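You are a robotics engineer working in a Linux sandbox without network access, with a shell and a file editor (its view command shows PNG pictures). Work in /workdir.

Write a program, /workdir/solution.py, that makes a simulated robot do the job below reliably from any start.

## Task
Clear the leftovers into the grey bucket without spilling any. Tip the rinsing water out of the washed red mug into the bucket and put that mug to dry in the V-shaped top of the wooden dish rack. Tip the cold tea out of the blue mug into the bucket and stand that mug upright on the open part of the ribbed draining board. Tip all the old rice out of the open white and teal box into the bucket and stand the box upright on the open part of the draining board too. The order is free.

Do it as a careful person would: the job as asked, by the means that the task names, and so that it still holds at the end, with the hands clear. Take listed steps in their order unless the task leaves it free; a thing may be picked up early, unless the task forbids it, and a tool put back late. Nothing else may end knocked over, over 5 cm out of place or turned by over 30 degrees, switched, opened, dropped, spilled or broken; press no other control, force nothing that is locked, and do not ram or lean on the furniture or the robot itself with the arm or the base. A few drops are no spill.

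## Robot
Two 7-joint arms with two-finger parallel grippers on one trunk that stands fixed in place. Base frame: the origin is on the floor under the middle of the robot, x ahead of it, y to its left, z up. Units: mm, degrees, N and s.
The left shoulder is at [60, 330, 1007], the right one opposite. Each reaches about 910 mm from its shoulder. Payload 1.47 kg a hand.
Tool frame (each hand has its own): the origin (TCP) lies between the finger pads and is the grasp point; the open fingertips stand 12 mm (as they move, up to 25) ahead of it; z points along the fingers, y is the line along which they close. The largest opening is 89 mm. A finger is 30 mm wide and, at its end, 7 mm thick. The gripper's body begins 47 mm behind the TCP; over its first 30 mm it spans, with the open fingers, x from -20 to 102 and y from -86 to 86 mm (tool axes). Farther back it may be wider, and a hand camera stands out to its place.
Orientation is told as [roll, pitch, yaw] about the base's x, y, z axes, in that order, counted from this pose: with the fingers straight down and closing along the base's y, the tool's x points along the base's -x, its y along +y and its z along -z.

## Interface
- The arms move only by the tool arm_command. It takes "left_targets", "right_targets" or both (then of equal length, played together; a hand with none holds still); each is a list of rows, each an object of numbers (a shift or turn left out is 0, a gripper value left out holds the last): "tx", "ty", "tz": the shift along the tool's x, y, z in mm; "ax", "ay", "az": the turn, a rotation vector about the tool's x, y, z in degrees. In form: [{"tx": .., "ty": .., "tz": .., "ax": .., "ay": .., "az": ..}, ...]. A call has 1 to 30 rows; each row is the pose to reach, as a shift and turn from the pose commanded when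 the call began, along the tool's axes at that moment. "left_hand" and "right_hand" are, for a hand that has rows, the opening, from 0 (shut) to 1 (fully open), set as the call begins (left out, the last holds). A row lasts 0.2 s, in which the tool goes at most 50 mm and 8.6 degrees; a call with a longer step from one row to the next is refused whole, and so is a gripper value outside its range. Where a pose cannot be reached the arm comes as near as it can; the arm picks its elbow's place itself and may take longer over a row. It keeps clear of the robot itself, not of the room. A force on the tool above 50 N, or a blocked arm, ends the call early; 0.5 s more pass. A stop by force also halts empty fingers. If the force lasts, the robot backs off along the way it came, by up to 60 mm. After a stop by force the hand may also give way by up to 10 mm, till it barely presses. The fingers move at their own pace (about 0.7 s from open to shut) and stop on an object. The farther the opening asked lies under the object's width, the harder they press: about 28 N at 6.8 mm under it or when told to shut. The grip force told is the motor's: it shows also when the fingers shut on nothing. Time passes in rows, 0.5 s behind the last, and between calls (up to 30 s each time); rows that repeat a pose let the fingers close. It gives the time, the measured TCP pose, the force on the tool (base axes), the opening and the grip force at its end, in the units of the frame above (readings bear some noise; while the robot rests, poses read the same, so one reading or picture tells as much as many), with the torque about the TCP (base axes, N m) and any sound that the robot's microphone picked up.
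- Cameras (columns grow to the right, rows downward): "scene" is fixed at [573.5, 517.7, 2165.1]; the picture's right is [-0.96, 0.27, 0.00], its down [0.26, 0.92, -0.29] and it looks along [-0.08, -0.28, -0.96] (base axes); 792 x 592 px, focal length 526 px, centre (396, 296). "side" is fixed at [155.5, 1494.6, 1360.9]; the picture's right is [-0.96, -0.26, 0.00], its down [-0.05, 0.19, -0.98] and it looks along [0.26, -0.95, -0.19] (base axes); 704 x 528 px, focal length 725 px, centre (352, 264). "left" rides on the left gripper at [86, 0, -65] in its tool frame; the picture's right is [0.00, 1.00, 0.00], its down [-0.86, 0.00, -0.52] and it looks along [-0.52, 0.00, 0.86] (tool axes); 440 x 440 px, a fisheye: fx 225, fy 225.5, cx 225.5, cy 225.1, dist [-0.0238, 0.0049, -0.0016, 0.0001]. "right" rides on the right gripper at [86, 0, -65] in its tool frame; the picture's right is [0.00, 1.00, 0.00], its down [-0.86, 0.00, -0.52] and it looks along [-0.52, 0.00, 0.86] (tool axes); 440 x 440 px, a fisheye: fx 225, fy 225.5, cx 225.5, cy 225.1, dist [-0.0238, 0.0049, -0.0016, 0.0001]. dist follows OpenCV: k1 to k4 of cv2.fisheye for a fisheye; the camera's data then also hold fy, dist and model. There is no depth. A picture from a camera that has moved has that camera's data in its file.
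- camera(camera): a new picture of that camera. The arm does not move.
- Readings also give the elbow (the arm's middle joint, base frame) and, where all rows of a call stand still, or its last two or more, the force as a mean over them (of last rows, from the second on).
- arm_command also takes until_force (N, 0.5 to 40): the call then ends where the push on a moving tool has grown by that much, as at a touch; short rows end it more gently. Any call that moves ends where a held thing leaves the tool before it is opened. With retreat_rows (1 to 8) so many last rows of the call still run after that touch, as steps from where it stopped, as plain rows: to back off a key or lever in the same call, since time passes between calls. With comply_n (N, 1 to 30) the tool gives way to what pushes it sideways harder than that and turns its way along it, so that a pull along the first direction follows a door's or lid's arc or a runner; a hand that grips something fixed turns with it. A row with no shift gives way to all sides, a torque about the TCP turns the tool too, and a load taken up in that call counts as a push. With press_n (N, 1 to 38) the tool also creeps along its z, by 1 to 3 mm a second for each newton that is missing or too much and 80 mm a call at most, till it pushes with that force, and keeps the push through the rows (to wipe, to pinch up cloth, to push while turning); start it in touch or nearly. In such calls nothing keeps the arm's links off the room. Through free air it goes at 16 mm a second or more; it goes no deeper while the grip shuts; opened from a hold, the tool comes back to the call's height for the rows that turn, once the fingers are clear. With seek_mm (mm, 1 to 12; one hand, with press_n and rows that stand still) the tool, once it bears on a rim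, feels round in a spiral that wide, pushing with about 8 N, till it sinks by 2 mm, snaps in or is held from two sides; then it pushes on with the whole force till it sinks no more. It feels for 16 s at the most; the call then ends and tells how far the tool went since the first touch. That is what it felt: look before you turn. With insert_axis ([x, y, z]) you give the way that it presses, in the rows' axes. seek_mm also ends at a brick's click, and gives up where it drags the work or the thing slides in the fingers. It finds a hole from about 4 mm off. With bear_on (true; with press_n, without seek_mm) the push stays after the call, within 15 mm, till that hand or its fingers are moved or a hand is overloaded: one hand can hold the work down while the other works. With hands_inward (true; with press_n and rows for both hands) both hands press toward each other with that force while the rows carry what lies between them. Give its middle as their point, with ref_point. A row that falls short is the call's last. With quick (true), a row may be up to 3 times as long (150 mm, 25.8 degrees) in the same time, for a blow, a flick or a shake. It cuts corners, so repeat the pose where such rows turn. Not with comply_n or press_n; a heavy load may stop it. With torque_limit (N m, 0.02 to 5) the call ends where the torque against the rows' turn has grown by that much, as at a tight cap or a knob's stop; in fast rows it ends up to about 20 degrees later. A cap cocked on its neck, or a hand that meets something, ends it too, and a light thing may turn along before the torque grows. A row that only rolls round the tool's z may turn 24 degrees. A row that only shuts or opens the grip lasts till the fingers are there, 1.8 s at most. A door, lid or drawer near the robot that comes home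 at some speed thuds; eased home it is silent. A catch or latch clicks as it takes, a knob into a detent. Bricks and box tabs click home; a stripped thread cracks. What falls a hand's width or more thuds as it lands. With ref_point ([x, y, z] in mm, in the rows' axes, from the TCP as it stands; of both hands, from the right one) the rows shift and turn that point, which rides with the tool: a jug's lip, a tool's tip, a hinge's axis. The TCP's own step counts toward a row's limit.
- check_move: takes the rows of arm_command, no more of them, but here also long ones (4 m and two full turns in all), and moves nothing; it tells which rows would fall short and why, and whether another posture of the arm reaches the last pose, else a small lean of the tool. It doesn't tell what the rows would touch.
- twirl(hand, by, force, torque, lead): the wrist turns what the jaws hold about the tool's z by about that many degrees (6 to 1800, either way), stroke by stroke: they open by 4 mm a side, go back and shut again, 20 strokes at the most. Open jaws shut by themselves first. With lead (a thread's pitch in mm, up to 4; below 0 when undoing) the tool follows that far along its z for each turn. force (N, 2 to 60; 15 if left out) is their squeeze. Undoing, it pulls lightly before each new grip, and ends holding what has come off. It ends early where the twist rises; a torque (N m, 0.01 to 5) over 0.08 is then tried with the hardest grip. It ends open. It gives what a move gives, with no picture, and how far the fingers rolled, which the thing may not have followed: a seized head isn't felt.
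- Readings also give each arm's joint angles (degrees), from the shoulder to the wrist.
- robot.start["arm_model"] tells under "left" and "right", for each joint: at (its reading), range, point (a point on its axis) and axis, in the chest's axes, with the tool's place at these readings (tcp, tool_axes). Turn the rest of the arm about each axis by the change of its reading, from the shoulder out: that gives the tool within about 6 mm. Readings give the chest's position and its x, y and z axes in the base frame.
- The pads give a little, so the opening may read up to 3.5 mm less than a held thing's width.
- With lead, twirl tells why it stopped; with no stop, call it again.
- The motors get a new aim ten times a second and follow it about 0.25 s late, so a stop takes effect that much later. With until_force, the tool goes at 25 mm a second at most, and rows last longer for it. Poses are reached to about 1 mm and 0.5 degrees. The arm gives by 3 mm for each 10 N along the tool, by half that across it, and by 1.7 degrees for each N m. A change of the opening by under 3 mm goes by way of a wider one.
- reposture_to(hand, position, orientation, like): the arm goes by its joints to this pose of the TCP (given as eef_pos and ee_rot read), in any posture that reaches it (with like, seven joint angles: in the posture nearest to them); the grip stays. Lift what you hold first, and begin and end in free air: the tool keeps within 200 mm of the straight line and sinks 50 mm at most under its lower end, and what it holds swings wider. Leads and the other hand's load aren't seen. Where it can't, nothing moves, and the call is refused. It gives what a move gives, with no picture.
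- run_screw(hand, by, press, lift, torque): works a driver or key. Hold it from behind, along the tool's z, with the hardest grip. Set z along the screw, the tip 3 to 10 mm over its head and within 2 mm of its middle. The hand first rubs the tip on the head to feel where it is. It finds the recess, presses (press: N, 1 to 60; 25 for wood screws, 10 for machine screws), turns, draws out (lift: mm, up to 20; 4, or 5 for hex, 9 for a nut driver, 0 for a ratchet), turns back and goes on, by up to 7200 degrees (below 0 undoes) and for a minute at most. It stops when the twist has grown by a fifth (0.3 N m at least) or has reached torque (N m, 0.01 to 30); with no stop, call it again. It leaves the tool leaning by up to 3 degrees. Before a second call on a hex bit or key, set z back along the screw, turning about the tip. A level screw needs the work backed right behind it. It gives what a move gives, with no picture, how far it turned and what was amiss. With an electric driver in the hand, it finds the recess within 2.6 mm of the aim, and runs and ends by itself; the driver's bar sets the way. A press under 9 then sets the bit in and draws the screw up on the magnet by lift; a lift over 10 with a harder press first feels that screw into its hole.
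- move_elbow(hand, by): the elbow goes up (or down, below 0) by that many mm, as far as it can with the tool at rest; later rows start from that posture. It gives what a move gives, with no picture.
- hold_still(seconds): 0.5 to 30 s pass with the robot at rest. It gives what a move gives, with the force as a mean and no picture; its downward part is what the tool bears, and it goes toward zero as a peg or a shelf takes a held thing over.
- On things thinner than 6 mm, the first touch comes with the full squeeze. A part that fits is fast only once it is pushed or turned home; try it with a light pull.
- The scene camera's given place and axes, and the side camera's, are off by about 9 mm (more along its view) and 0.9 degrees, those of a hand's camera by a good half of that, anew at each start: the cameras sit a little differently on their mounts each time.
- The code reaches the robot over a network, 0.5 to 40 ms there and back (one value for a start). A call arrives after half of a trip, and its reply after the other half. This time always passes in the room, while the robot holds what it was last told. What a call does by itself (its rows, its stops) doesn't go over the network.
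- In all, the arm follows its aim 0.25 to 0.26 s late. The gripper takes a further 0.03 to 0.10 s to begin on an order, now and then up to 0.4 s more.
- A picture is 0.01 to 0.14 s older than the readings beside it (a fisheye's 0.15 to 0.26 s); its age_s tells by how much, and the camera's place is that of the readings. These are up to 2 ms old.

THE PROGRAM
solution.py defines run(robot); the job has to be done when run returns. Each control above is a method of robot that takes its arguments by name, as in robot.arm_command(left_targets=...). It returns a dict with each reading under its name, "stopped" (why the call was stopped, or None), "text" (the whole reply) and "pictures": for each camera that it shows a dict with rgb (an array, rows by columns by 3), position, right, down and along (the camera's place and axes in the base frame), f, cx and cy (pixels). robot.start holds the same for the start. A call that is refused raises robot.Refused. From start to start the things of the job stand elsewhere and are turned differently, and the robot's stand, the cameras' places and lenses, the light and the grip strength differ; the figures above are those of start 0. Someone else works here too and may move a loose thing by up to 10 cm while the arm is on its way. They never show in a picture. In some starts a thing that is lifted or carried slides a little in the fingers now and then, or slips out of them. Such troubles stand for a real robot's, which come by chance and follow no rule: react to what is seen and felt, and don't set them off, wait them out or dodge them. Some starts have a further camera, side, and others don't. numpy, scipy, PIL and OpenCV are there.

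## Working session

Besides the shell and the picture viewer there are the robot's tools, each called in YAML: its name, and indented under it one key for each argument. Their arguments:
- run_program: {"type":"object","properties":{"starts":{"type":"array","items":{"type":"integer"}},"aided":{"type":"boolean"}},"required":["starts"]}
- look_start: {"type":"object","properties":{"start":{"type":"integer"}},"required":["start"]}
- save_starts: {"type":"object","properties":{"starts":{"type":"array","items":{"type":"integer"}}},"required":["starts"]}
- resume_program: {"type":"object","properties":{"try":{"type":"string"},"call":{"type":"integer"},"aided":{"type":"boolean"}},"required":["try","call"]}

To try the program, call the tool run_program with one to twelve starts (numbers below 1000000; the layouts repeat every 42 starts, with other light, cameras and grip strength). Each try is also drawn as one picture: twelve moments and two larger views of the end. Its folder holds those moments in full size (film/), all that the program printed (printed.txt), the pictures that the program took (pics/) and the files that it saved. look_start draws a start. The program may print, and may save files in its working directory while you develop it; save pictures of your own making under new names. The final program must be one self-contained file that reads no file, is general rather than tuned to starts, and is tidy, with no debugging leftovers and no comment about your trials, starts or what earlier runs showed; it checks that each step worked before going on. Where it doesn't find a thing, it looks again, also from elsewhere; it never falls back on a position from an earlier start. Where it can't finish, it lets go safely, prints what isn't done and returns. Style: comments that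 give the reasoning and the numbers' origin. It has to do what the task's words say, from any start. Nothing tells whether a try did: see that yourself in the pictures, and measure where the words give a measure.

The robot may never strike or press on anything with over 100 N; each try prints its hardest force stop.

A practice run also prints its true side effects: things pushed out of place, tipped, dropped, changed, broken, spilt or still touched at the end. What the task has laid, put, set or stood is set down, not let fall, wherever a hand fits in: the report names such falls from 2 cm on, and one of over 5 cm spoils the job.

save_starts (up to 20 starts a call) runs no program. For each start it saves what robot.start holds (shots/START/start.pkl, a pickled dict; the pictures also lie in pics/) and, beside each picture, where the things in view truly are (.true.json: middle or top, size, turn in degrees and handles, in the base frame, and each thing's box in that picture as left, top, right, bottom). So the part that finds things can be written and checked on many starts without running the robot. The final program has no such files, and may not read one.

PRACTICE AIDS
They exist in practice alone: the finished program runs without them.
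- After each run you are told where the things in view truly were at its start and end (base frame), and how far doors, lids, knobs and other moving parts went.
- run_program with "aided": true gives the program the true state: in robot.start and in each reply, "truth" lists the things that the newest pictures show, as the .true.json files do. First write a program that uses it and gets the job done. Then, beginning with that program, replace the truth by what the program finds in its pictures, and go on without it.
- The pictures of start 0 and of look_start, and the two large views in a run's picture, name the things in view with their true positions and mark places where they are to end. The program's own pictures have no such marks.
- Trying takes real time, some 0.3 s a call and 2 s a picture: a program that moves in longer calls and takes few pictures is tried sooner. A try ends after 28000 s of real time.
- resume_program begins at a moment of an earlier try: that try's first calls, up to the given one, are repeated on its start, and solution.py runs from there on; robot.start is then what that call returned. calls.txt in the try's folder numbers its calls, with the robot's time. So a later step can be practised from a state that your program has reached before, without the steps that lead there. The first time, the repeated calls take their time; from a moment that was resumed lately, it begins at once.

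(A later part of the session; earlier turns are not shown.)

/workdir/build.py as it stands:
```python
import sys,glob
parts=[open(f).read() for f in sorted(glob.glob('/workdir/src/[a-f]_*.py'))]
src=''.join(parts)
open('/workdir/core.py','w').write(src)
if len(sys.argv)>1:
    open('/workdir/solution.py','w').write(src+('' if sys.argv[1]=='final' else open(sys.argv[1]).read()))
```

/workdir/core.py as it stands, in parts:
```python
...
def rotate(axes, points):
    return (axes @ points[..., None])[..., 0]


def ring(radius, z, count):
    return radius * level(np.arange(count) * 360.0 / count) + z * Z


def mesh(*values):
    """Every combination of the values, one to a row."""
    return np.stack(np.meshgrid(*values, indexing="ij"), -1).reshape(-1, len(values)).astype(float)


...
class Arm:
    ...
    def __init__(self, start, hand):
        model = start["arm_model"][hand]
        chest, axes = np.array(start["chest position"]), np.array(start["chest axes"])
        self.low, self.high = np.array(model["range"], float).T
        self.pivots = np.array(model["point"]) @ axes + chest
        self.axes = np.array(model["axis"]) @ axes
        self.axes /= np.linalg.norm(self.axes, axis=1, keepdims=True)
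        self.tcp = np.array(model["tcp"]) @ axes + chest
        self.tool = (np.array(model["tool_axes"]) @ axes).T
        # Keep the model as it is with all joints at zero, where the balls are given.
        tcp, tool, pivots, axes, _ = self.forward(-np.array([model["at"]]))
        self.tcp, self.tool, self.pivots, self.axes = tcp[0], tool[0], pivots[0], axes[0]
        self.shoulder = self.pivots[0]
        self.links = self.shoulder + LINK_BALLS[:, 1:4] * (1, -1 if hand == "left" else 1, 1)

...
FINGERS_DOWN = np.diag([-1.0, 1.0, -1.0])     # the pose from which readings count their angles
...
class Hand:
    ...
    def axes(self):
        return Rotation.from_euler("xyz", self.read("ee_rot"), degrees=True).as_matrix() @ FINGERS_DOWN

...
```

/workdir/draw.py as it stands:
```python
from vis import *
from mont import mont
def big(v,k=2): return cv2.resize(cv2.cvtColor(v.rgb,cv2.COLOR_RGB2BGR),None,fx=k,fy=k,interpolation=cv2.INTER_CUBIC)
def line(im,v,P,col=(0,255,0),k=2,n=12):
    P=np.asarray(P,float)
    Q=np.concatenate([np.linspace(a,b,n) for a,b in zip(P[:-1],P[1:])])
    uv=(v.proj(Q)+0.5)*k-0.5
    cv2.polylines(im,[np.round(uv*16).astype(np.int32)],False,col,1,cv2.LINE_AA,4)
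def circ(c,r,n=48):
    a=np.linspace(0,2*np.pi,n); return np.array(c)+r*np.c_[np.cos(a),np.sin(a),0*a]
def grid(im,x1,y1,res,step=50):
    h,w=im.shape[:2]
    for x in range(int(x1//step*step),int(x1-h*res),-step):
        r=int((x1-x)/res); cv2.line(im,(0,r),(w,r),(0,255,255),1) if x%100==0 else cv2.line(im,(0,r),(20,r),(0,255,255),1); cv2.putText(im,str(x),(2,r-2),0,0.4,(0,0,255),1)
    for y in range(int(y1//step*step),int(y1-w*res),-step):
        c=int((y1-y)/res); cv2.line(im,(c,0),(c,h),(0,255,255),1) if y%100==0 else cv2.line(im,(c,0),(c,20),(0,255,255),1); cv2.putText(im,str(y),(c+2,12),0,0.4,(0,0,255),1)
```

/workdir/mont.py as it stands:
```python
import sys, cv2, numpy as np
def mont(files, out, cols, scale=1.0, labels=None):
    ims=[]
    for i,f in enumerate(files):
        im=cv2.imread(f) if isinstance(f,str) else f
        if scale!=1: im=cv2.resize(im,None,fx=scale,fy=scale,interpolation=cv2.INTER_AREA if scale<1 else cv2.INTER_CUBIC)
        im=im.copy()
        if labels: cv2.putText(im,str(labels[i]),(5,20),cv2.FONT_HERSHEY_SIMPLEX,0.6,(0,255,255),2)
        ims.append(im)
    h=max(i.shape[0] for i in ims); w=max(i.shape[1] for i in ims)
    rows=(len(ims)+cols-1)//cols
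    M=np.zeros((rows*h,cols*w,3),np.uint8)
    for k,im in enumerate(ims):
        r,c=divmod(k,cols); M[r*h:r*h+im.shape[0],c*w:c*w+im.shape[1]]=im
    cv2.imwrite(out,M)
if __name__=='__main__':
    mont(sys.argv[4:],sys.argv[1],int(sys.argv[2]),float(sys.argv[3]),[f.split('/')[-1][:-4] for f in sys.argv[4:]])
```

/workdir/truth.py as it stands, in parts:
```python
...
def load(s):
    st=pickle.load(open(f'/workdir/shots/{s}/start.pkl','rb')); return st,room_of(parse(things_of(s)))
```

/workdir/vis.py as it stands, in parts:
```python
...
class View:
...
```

View /workdir/v/a.png

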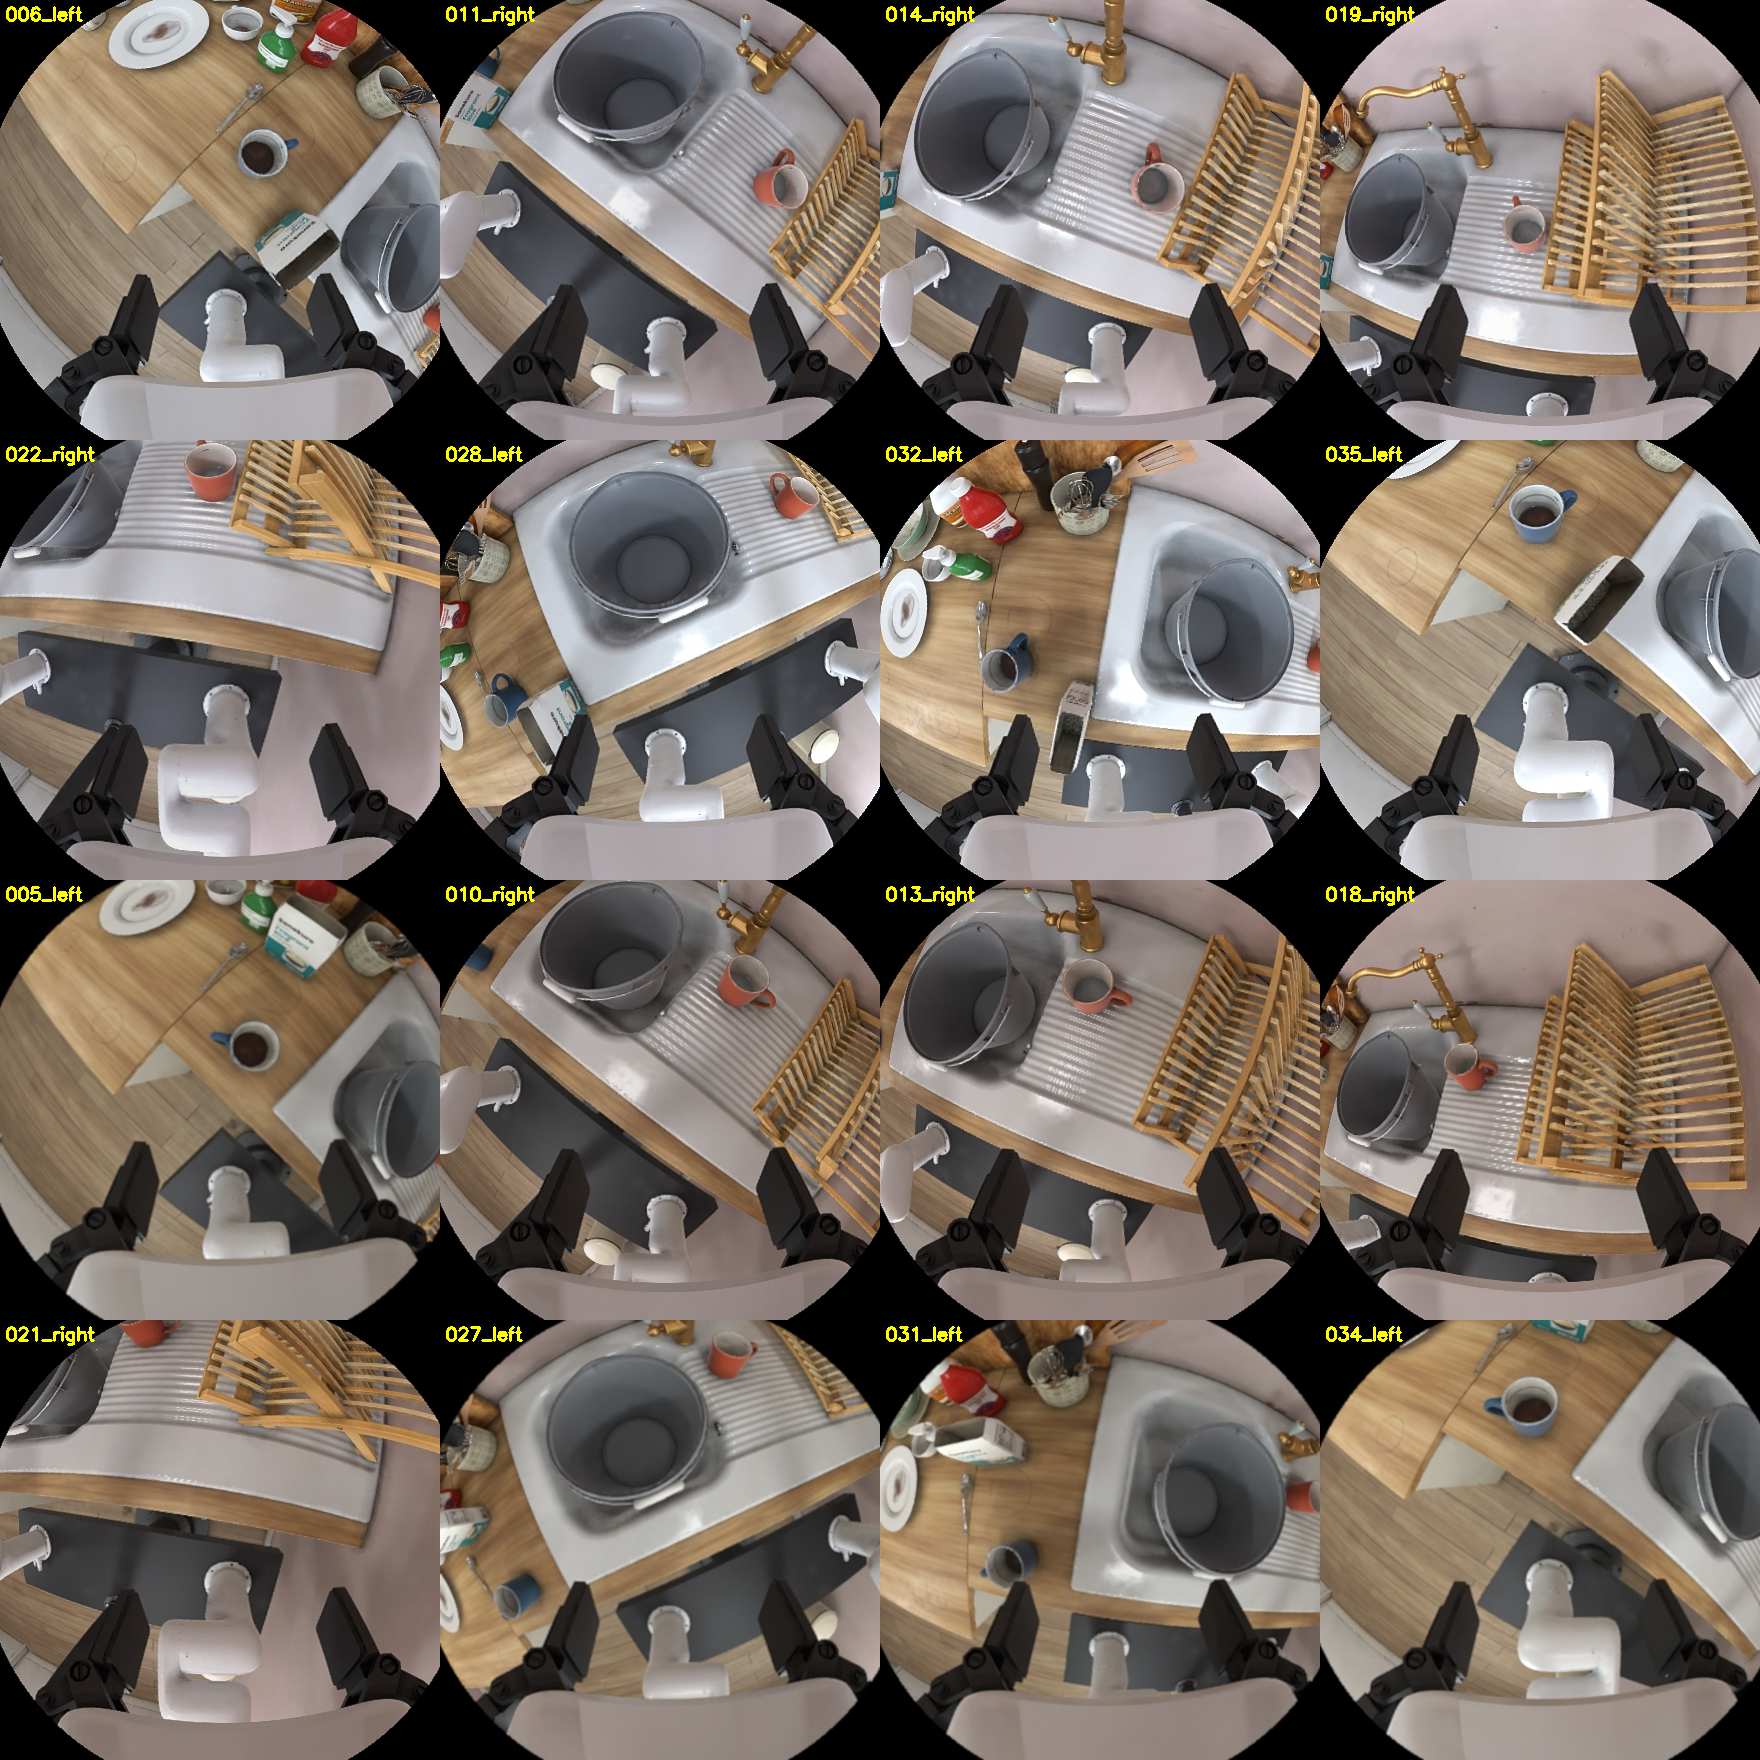

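```bash
cd /workdir; cat > dev.py <<'E'
import pickle,glob,numpy as np,cv2
from truth import *
from mont import mont
np.set_printoptions(precision=1,suppress=True,linewidth=200)
def shots(run):
    """[(side, picture, readings)] of hand pictures in a run"""
    log=pickle.load(open(f'/workdir/runs/{run}/log.pkl','rb')); rd={}; out=[]
    for i,(t,k,o) in enumerate(log):
        rd.update(o)
        for h in ('left','right'):
            if h in o.get('pictures',{}): out.append((h,o['pictures'][h],dict(rd,call=i)))
    return out
def tool(rd,h): return np.array(rd[h+'_eef_pos'],float),Rotation.from_euler('xyz',rd[h+'_ee_rot'],degrees=True).as_matrix()@FINGERS_DOWN
E
cat > t2.py <<'E'
from dev import *
import draw
from scipy.optimize import minimize
ims=[]
for run,h in (('009_start12','right'),('009_start11','left'),('009_start7','left')):
    S=[x for x in shots(run) if x[0]==h]
    m=np.max([p['rgb'] for _,p,_ in S],0); v=draw.View(S[-1][1]); tcp,ax=tool(S[-1][2],h)
    print((v.p-tcp)@ax,(ax.T@v.R).round(3).tolist(),S[-1][2][h+'_grip_width'])
    v.rgb=np.uint8((m/255.)**0.55*255); im=draw.big(v,6)
    T=lambda P: np.array(P,float)@ax.T+tcp
    for sg in (1,-1):
        draw.line(im,v,T([(15,44.5*sg,-20),(15,44.5*sg,12),(-15,44.5*sg,12),(-15,44.5*sg,-20)]),k=6)
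        draw.line(im,v,T([(15,44.5*sg,12),(15,51.5*sg,12),(15,57*sg,-20)]),k=6)
    ims.append(im[6*262:6*372,6*75:6*385])
mont(ims,'v/a.png',1)
E
python3 t2.py
```

```text
[ 87.7   0.5 -65. ] [[0.003, -0.856, -0.517], [1.0, 0.002, 0.001], [0.0, -0.517, 0.856]] 88.6
[ 86.2   0.3 -63.5] [[0.001, -0.857, -0.516], [1.0, 0.001, 0.0], [0.0, -0.516, 0.857]] 88.9
[ 85.7   0.3 -63.6] [[-0.0, -0.856, -0.517], [1.0, 0.0, -0.0], [0.0, -0.517, 0.856]] 88.7
```

View /workdir/v/a.png

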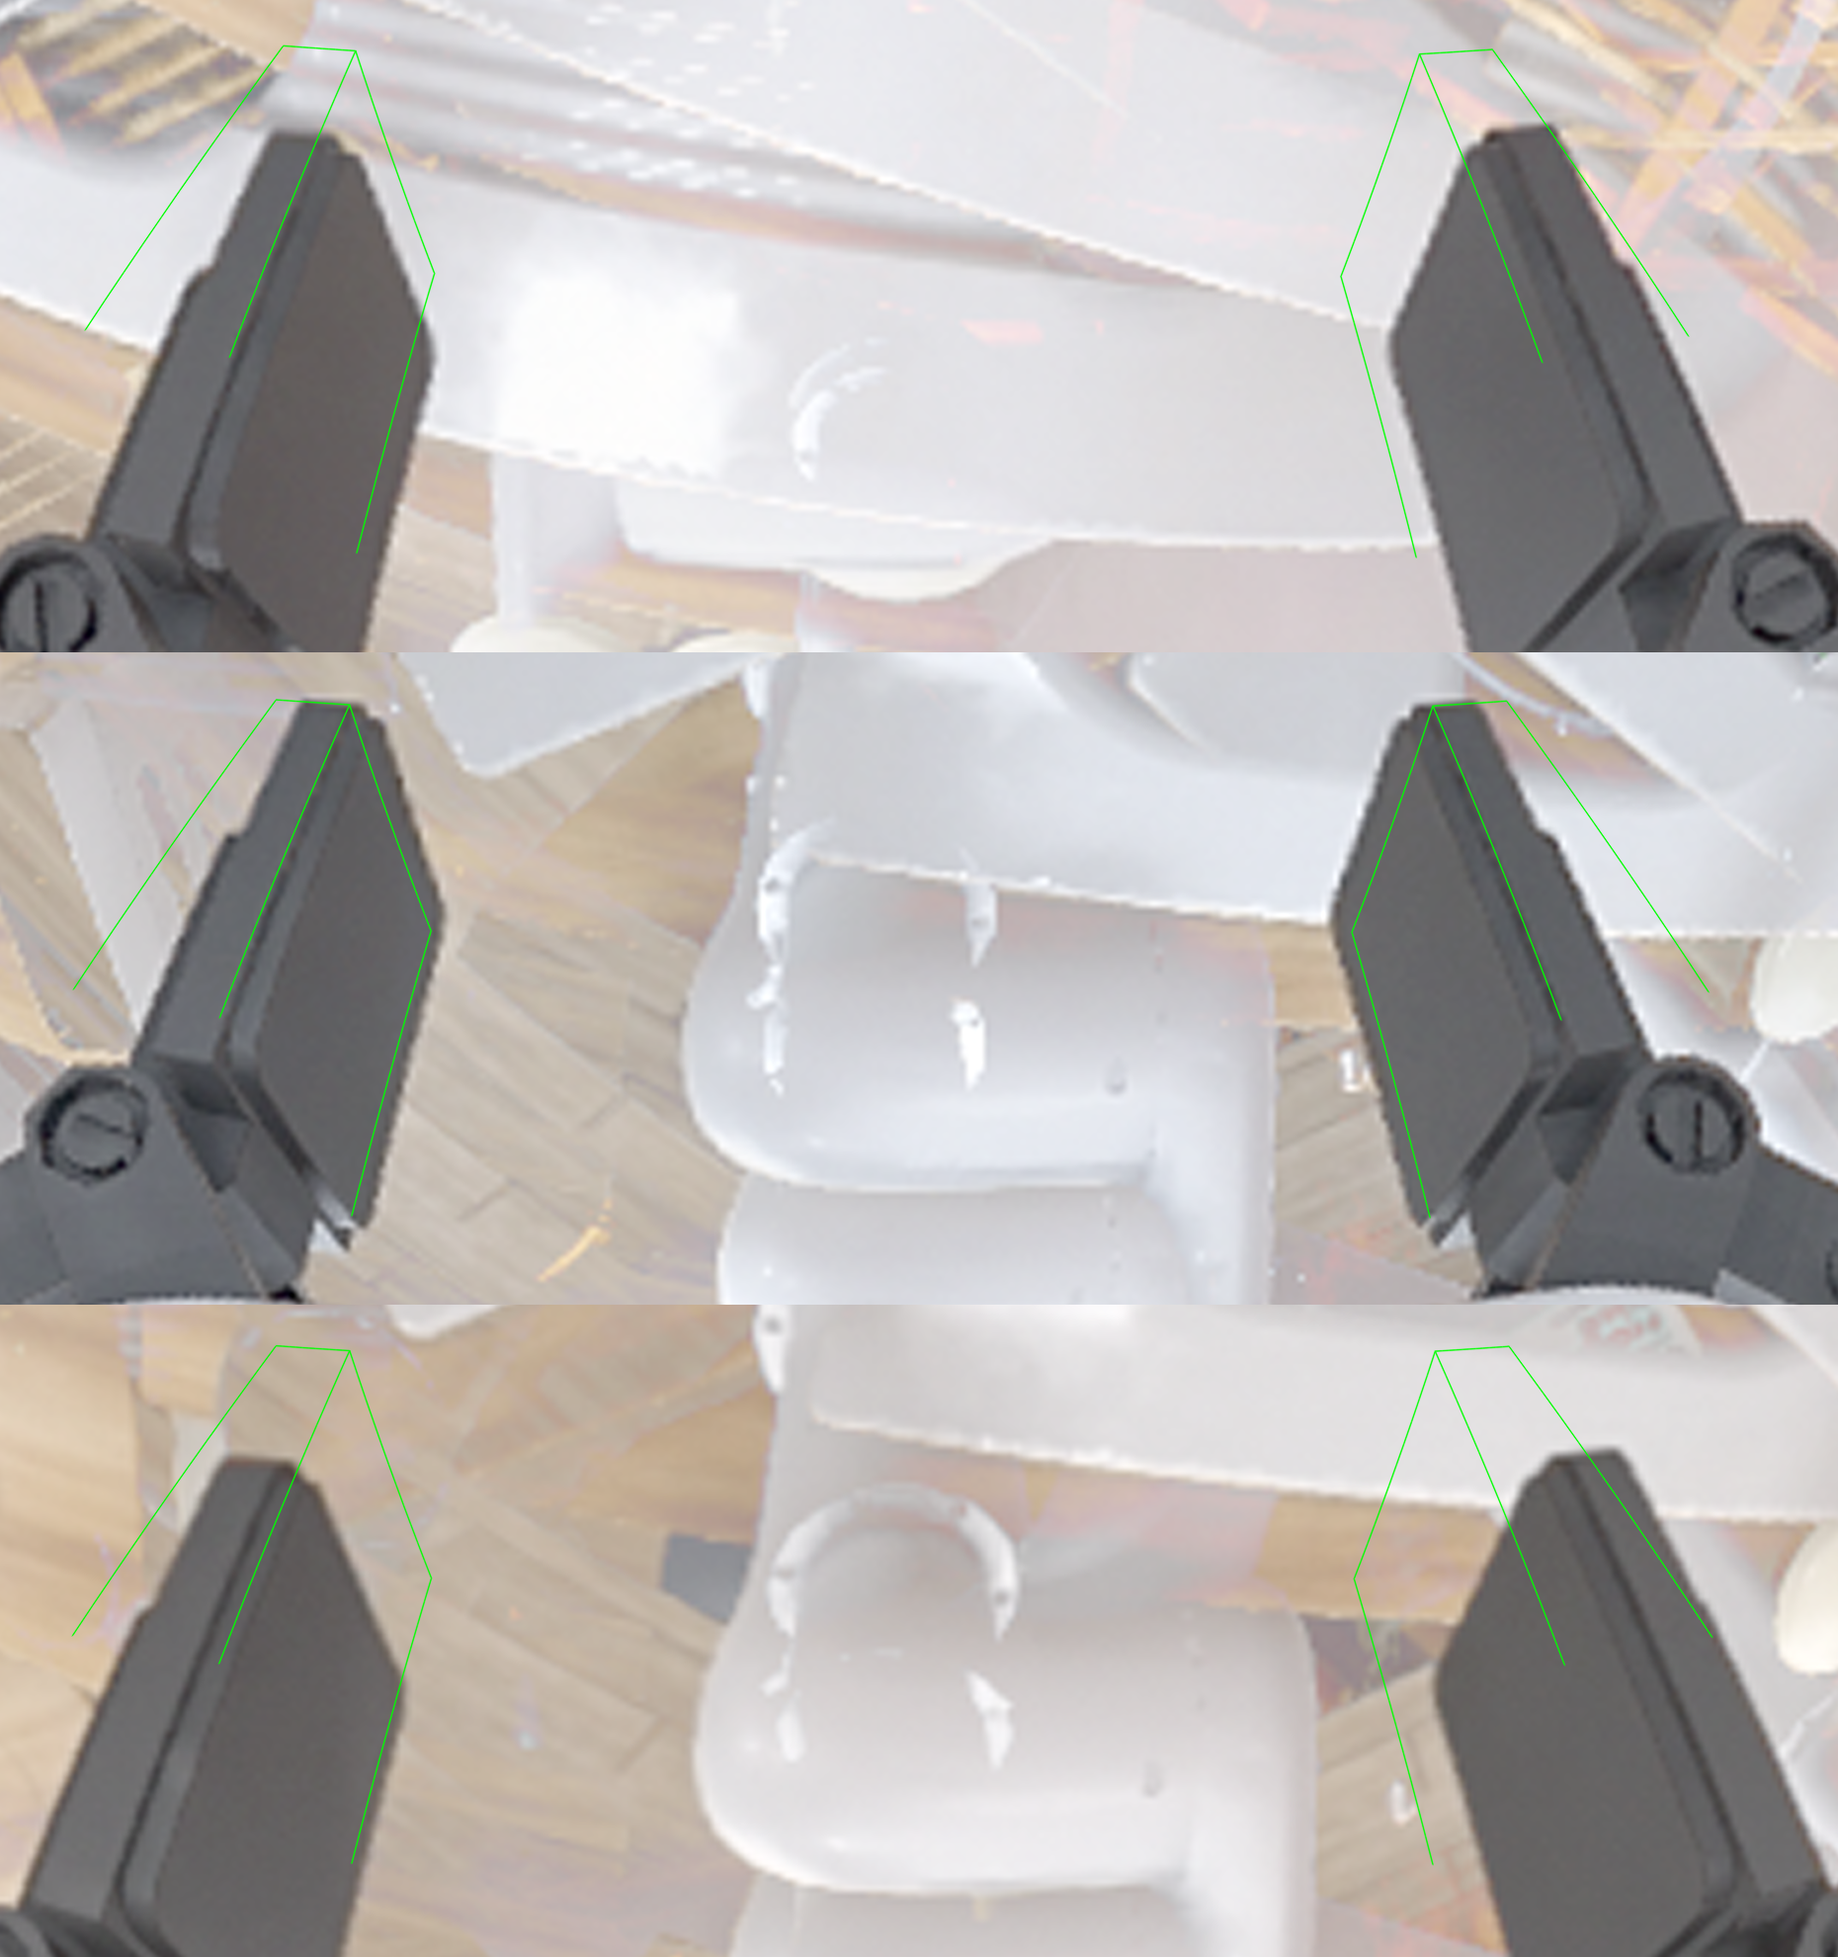

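```bash
cd /workdir; cat > src/d_see.py <<'E'


# --------------------------------------------------------------------------------------
# Seeing: shapes of known size are moved about until they match the hand cameras' pictures
# --------------------------------------------------------------------------------------

COLOURS = ("red", "blue", "teal", "wood", "pale", "dark")


def soft(value, middle, width):
    """Goes from 0 to 1 as the value passes the middle."""
    return 0.5 + 0.5 * np.tanh((value - middle) / width)


def colour_maps(rgb):
    """How much each pixel is of each of the COLOURS. Ratios of the channels do not change
    with the light, and the cast is taken from the palest pixels, which are the white sink
    and the white gripper."""
    light = np.log(cv2.GaussianBlur(rgb.astype(np.float32), (0, 0), 0.7) + 8)
    warm, cool, value = light[..., 0] - light[..., 1], light[..., 2] - light[..., 1], light.mean(-1)
    white = np.percentile(value, 93)
    pale = (value > white - 0.5) & (np.hypot(warm, cool) < 0.2)
    if pale.any():
        warm, cool = warm - np.median(warm[pale]), cool - np.median(cool[pale])
    grey = 1 - soft(np.hypot(warm, cool), 0.2, 0.06)
    return np.dstack([
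        soft(warm + 0.9 * cool, 0.15, 0.08) * soft(warm, 0.25, 0.08),
        soft(cool, 0.1, 0.05) * soft(-warm, 0.14, 0.06),
        soft(-warm - 2.5 * np.abs(cool), 0.15, 0.1),
        soft(-cool, 0.17, 0.06) * soft(warm, 0.08, 0.04),
        grey * soft(value, white - 0.9, 0.15),
        1 - soft(value, white - 0.85, 0.15)]).astype(np.float32)


def edge_field(rgb):
    """Each pixel's edge as a complex number of length up to 1 with twice the angle of its
    gradient, so that both polarities agree and mere texture averages out."""
    smooth = cv2.GaussianBlur(np.sqrt(rgb.astype(np.float32)), (0, 0), 0.8)
    gradient = np.gradient(smooth, axis=1) + 1j * np.gradient(smooth, axis=0)
    field = (gradient ** 2).sum(-1) / ((np.abs(gradient) ** 2).sum(-1) + 0.35)
    return np.dstack([field.real, field.imag]).astype(np.float32)


class View:
    """A fisheye picture, ready for matching at a coarse and at a fine scale."""

    def __init__(self, picture, shift, whole=False):
        self.picture = picture
        self.axes = np.array([picture[name] for name in ("right", "down", "along")], float).T
        self.eye = np.array(picture["position"]) + self.axes @ shift
        rgb = np.asarray(picture["rgb"])
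        row, column = np.indices(rgb.shape[:2])
        row, column = row - picture["cy"], column - picture["cx"]
        # Left out are the black corners, and the gripper, which fills the lowest part.
        usable = cv2.erode((rgb.max(-1) > 5).astype(np.uint8), np.ones((3, 3))) | (np.hypot(row, column) < 215)
        usable = usable & (np.hypot(row, column) < 240)
        if not whole:
            usable = usable & (row < 125) & ((row < 32 + 2 * np.maximum(np.abs(column) - 125, 0))
                                             | (np.abs(column) < 68))
        maps = np.dstack([edge_field(rgb), 2 * colour_maps(rgb) - 1]) * usable[..., None]
        self.usable = usable.astype(np.float32)
        self.maps = {blur: [cv2.GaussianBlur(maps[..., k].astype(np.float32), (0, 0), blur)
                            for k in range(maps.shape[2])] for blur in (COARSE, FINE)}

    def project(self, points):
        """Pixels as complex numbers, by OpenCV's fisheye model."""
        x, y, z = np.moveaxis(((points - self.eye) @ self.axes).astype(np.float32), -1, 0)
        off = np.hypot(x, y) + 1e-6
        angle = np.minimum(np.arctan2(off, z), 1.6)
        k = np.asarray(self.picture["dist"], np.float32)
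        square = angle * angle
        scale = angle * (1 + square * (k[0] + square * (k[1] + square * (k[2] + square * k[3])))) / off
        return (x * scale * self.picture["f"] + self.picture["cx"]
                + 1j * (y * scale * self.picture["fy"] + self.picture["cy"]))

    @staticmethod
    def sample(image, pixels):
        return cv2.remap(image, pixels.real.astype(np.float32), pixels.imag.astype(np.float32), cv2.INTER_LINEAR)

    def match(self, shape, axes, origins, blur):
        """For a batch of poses of the shape: the sum of its probes' agreements (-1 to 1
        each) and how many of them are in view, both weighted."""
        maps = self.maps[blur]
        eyes = rotate(axes.transpose(0, 2, 1), self.eye - origins)
        total, seen = np.zeros(len(axes)), np.zeros(len(axes))
        for probes in shape:
            points = probes.points @ axes.transpose(0, 2, 1) + origins[:, None]
            pixels = self.project(points)
            weight = self.sample(self.usable, pixels) * probes.weight / len(probes.points)
            if probes.normals is not None:
                sight = eyes[:, None] - probes.points
                facing = (sight * probes.normals).sum(-1) / np.linalg.norm(sight, axis=-1)
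                weight = weight * np.clip(4 * facing - 0.2, 0, 1)
            if probes.colour:
                agreement = probes.sign * self.sample(maps[2 + COLOURS.index(probes.colour)], pixels)
            else:
                along = self.project(points + probes.tangents @ axes.transpose(0, 2, 1)) - pixels
                along = (along / (np.abs(along) + 1e-6)) ** 2
                agreement = -(self.sample(maps[0], pixels) * along.real + self.sample(maps[1], pixels) * along.imag)
            total += (weight * agreement).sum(1)
            seen += weight.sum(1)
        return total, seen


COARSE, FINE = 2.5, 0.8       # blur in pixels for finding a shape, and for measuring it


@dataclass
class Probes:
    """Points of a shape that should lie on an edge along their tangents, or have a colour
    (with sign -1, lack it). With normals they count only when seen from that side."""
    points: np.ndarray
    tangents: np.ndarray = None
    colour: str = None
    sign: float = 1.0
    normals: np.ndarray = None
    weight: float = 1.0


def strokes(lines, spacing):
    """Evenly spaced points on straight lines, and their directions."""
    points, tangents = [], []
    for start, end in np.array(lines, float):
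        length = np.linalg.norm(end - start)
        count = max(round(length / spacing), 1)
        points.append(start + (np.arange(count)[:, None] + 0.5) / count * (end - start))
        tangents.append(np.tile((end - start) / length, (count, 1)))
    return np.vstack(points), np.vstack(tangents)


def circle(radius, z, count, **options):
    return Probes(ring(radius, z, count), np.cross(Z, ring(1, 0, count)), **options)


def rate_poses(shape, views, axes, origins, blur):
    """Mean agreement over the views, and the share of the shape that they show. A little
    weight on no agreement keeps a barely seen pose from winning."""
    total, seen = np.zeros((2, len(axes)))
    for begin in range(0, len(axes), 3000):
        part = slice(begin, begin + 3000)
        for view in views:
            agreement, count = view.match(shape, axes[part], origins[part], blur)
            total[part] += agreement
            seen[part] += count
    whole = sum(probes.weight for probes in shape)
    return total / (seen + 0.15 * whole), seen / whole


def fit(shape, views, pose_of, grid, steps, tries=4):
    """The parameters that match best. The grid is searched in blurred pictures, then its
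    best few peaks are climbed in ever smaller steps. Gives them with their agreement and
    the share seen."""
    steps = np.array(steps, float)
    scores = rate_poses(shape, views, *pose_of(grid), COARSE)[0]
    around = mesh(*[[0, -1, 1] if step else [0] for step in steps]) * steps
    found = []
    for _ in range(tries):
        best = grid[scores.argmax()]
        scores[(np.abs(grid - best) <= 2.5 * steps).all(1)] = -np.inf
        for blur, scale in ((COARSE, 0.5), (FINE, 0.25), (FINE, 0.12), (FINE, 0.05)):
            for _ in range(8):
                score, seen = rate_poses(shape, views, *pose_of(best + scale * around), blur)
                pick = score.argmax()
                best = best + scale * around[pick]
                if pick == 0:
                    break
        found.append((best, score[pick], seen[pick]))
    return max(found, key=lambda one: one[1])
E
python3 build.py; cat > t2.py <<'E'
from dev import *
from scipy.optimize import minimize
def finger(p):
    L=[]
    for s in (1,-1):
        L+=[[(-12,s*44.4,p[0]),(12,s*44.4,p[0])],[(p[1],s*44.4,8),(p[1],s*44.4,-16)],[(15,s*47.5,p[2]),(15,s*50.5,p[2])],[(15,s*p[3],10),(15,s*p[3],0)],[(15,s*p[4],-5),(15,s*p[4],-20)]]
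    return [Probes(*strokes(L,1.5))]
D=[]
for run in sorted(glob.glob('runs/009*')):
    for h in ('left','right'):
        S=[x for x in shots(run[5:]) if x[0]==h]; pic=dict(S[-1][1],rgb=np.max([p['rgb'] for _,p,_ in S],0)); D.append((h,View(pic,np.zeros(3),True),*tool(S[-1][2],h),1))
for s in range(32):
    st,_=load(s)
    for h in ('left','right'): D.append((h,View(st['pictures'][h],np.zeros(3),True),*tool(st,h),0))
def cal(d,p,grid=mesh(*[np.arange(-10,11,2)]*3)):
    h,v,tcp,ax,_=d
    return fit(finger(p),[v],lambda g:(np.tile(ax,(len(g),1,1)),tcp-g@v.axes.T),grid,[2,2,2],2)
p=np.array([11,-14.5,12,51.5,52.5])
for it in range(3):
    R=[cal(d,p) for d in D]; sh=np.array([r[0] for r in R]); sc=np.array([r[1] for r in R])
    print('score',np.percentile(sc[:16],[0,50,100])*100,np.percentile(sc[16:],[0,10,50,100])*100)
    ok=sc>0.35
    for h in ('left','right'):
        m=ok&np.array([d[0]==h for d in D]); print(h,'mean',sh[m].mean(0),'sd',sh[m].std(0),'max',abs(sh[m]).max(0))
    f=lambda p:-np.mean([rate_poses(finger(p),[d[1]],d[3][None],(d[2]-d[1].axes@s)[None],FINE)[0][0] for d,s in zip(D[:16],sh)])
    p=minimize(f,p,method='Powell',options=dict(xtol=0.05,ftol=1e-4,maxiter=3)).x; print(p.round(2).tolist())
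print(sh[:16]); print(np.array([sh[16+2*s+k] for s in (0,11,12,17,28,5,7,8) for k in (0,1)])-sh[:16])
E
python3 t2.py
```

```text
score [73.2 77.1 79.4] [40.  60.8 65.8 73.9]
left mean [-0.8  1.3  0. ] sd [3.3 3.4 6.1] max [ 8.4  8.4 14.4]
right mean [-0.3  0.   3.9] sd [3.3 2.8 5.4] max [ 7.9  6.6 16.8]
[11.31, -14.5, 11.01, 51.6, 52.64]
score [74.2 77.8 80.2] [41.7 61.2 66.6 75.1]
left mean [-0.8  1.3  0.1] sd [3.3 3.4 6.1] max [ 8.4  8.5 14.5]
right mean [-0.3 -0.   4. ] sd [3.3 2.8 5.4] max [ 7.8  6.9 16.9]
[11.36, -14.49, 11.04, 51.62, 52.65]
score [74.2 77.8 80.2] [41.8 61.2 66.6 75.1]
left mean [-0.8  1.2  0.1] sd [3.3 3.4 6.1] max [ 8.4  8.4 14.5]
right mean [-0.3 -0.1  4. ] sd [3.3 2.8 5.4] max [ 7.9  6.9 16.9]
[11.39, -14.49, 11.11, 51.65, 52.67]
[[  2.5  -3.6  -3. ]
 [ -4.5  -2.    3.7]
 [  0.1  -0.6  -6.5]
 [  0.4   1.8   3.2]
 [ -4.4  -3.5  -8.6]
 [ -2.4  -4.5   7. ]
 [ -7.6   5.7   0.4]
 [ -4.1   1.1   8. ]
 [  4.    1.5   3.4]
 [ -5.6  -0.4   9.9]
 [ -1.4   1.9 -10.8]
 [  1.9   4.4   1.8]
 [ -2.6  -4.9  14.5]
 [ -3.3  -1.3  11.3]
 [ -1.1   3.3   4.4]
 [  1.3  -0.4   1.7]]
[[-1.1  0.4  0.4]
 [ 2.3 -1.1 -0.4]
 [ 0.8 -0.5 -0.1]
 [-2.3 -0.4  0. ]
 [-0.1  1.1  0.6]
 [ 0.5 -2.4 -1.2]
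 [-0.4 -0.4 -0.3]
 [ 0.9  2.   0.7]
 [-0.6  0.3  0.2]
 [ 2.5  0.9  0.9]
 [-0.7  0.   1.2]
 [ 1.7 -1.  -0.2]
 [ 3.4 -1.  -4.5]
 [-1.7 -1.6 -0.5]
 [ 0.7  0.6  0.2]
 [-2.4 -1.7 -0.7]]
```

```bash
cd /workdir && ls && cat src/a_head.py
```

```text
__pycache__
body.py
both.sh
build.py
core.py
dev.py
devlog.py
draw.py
exp3.py
exp4.py
kin.py
mont.py
o1.txt
o2.txt
pics
runs
shots
solution.py
src
start0
summ.py
t1.py
t2.py
t3.py
t4.py
truth.py
v
vis.py
xlib.py
import copy
from dataclasses import dataclass

import cv2
import numpy as np
from scipy.optimize import least_squares
from scipy.spatial.transform import Rotation

# Sizes of the things and of the kitchen (mm), measured in calibrated pictures.
COUNTER_Z = 904.0
MUG_RADIUS, MUG_HEIGHT = 39.0, 95.0
HANDLE_REACH, HANDLE_HEIGHT = 77.0, 55.0
BOX_LENGTH, BOX_WIDTH, BOX_HEIGHT = 115.0, 48.0, 170.0
BUCKET_RADIUS, BUCKET_RIM_Z = 133.0, 1002.0
RACK_LENGTH = 412.0
SEAT = (6.0, 191.0)       # a mug's axis in the V: toward the lower wing, and over the worktop
BOARD_MIDDLE, BOARD_HALF = np.array([243.0, -575.0]), np.array([125.0, 100.0])
WORKTOP_MIDDLE, WORKTOP_HALF = np.array([130.0, 125.0]), np.array([165.0, 115.0])


def sind(a):
    return np.sin(np.radians(a))


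def cosd(a):
    return np.cos(np.radians(a))


def wrap(a):
    return (a + 180.0) % 360.0 - 180.0


def level(angle):
    """Level unit vectors with these headings."""
    angle = np.asarray(angle, float)
    return np.stack([cosd(angle), sind(angle), np.zeros_like(angle)], -1)


def turn(axis, angle):
    """Rotation matrices about one unit axis, for any array of angles in degrees."""
    k = np.cross(np.eye(3), axis)
    angle = np.asarray(angle, float)[..., None, None]
    return np.eye(3) + sind(angle) * k + (1 - cosd(angle)) * (k @ k)


X, Y, Z = np.eye(3)


def tool_axes(pose):
    """A pose is [x, y, z, heading, lean, roll]. The fingers lean from straight down toward
    the heading; at roll 0 they close level, with the camera on top. So whatever is held
    stays upright while only the place and the heading change."""
    return turn(Z, pose[..., 3]) @ turn(Y, -pose[..., 4]) @ turn(X, 180.0) @ turn(Z, pose[..., 5])


def rotate(axes, points):
    return (axes @ points[..., None])[..., 0]


def ring(radius, z, count):
    return radius * level(np.arange(count) * 360.0 / count) + z * Z


def mesh(*values):
    """Every combination of the values, one to a row."""
    return np.stack(np.meshgrid(*values, indexing="ij"), -1).reshape(-1, len(values)).astype(float)


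@dataclass
class Place:
    """Where something stands: the middle of its foot and its heading."""
    x: float
    y: float
    yaw: float = 0.0
    z: float = COUNTER_Z

    @property
    def point(self):
        return np.array([self.x, self.y, self.z])

    def outward(self, points):
        return np.asarray(points, float) @ turn(Z, self.yaw).T + self.point

    def inward(self, points):
        return (points - self.point) @ turn(Z, self.yaw)
```

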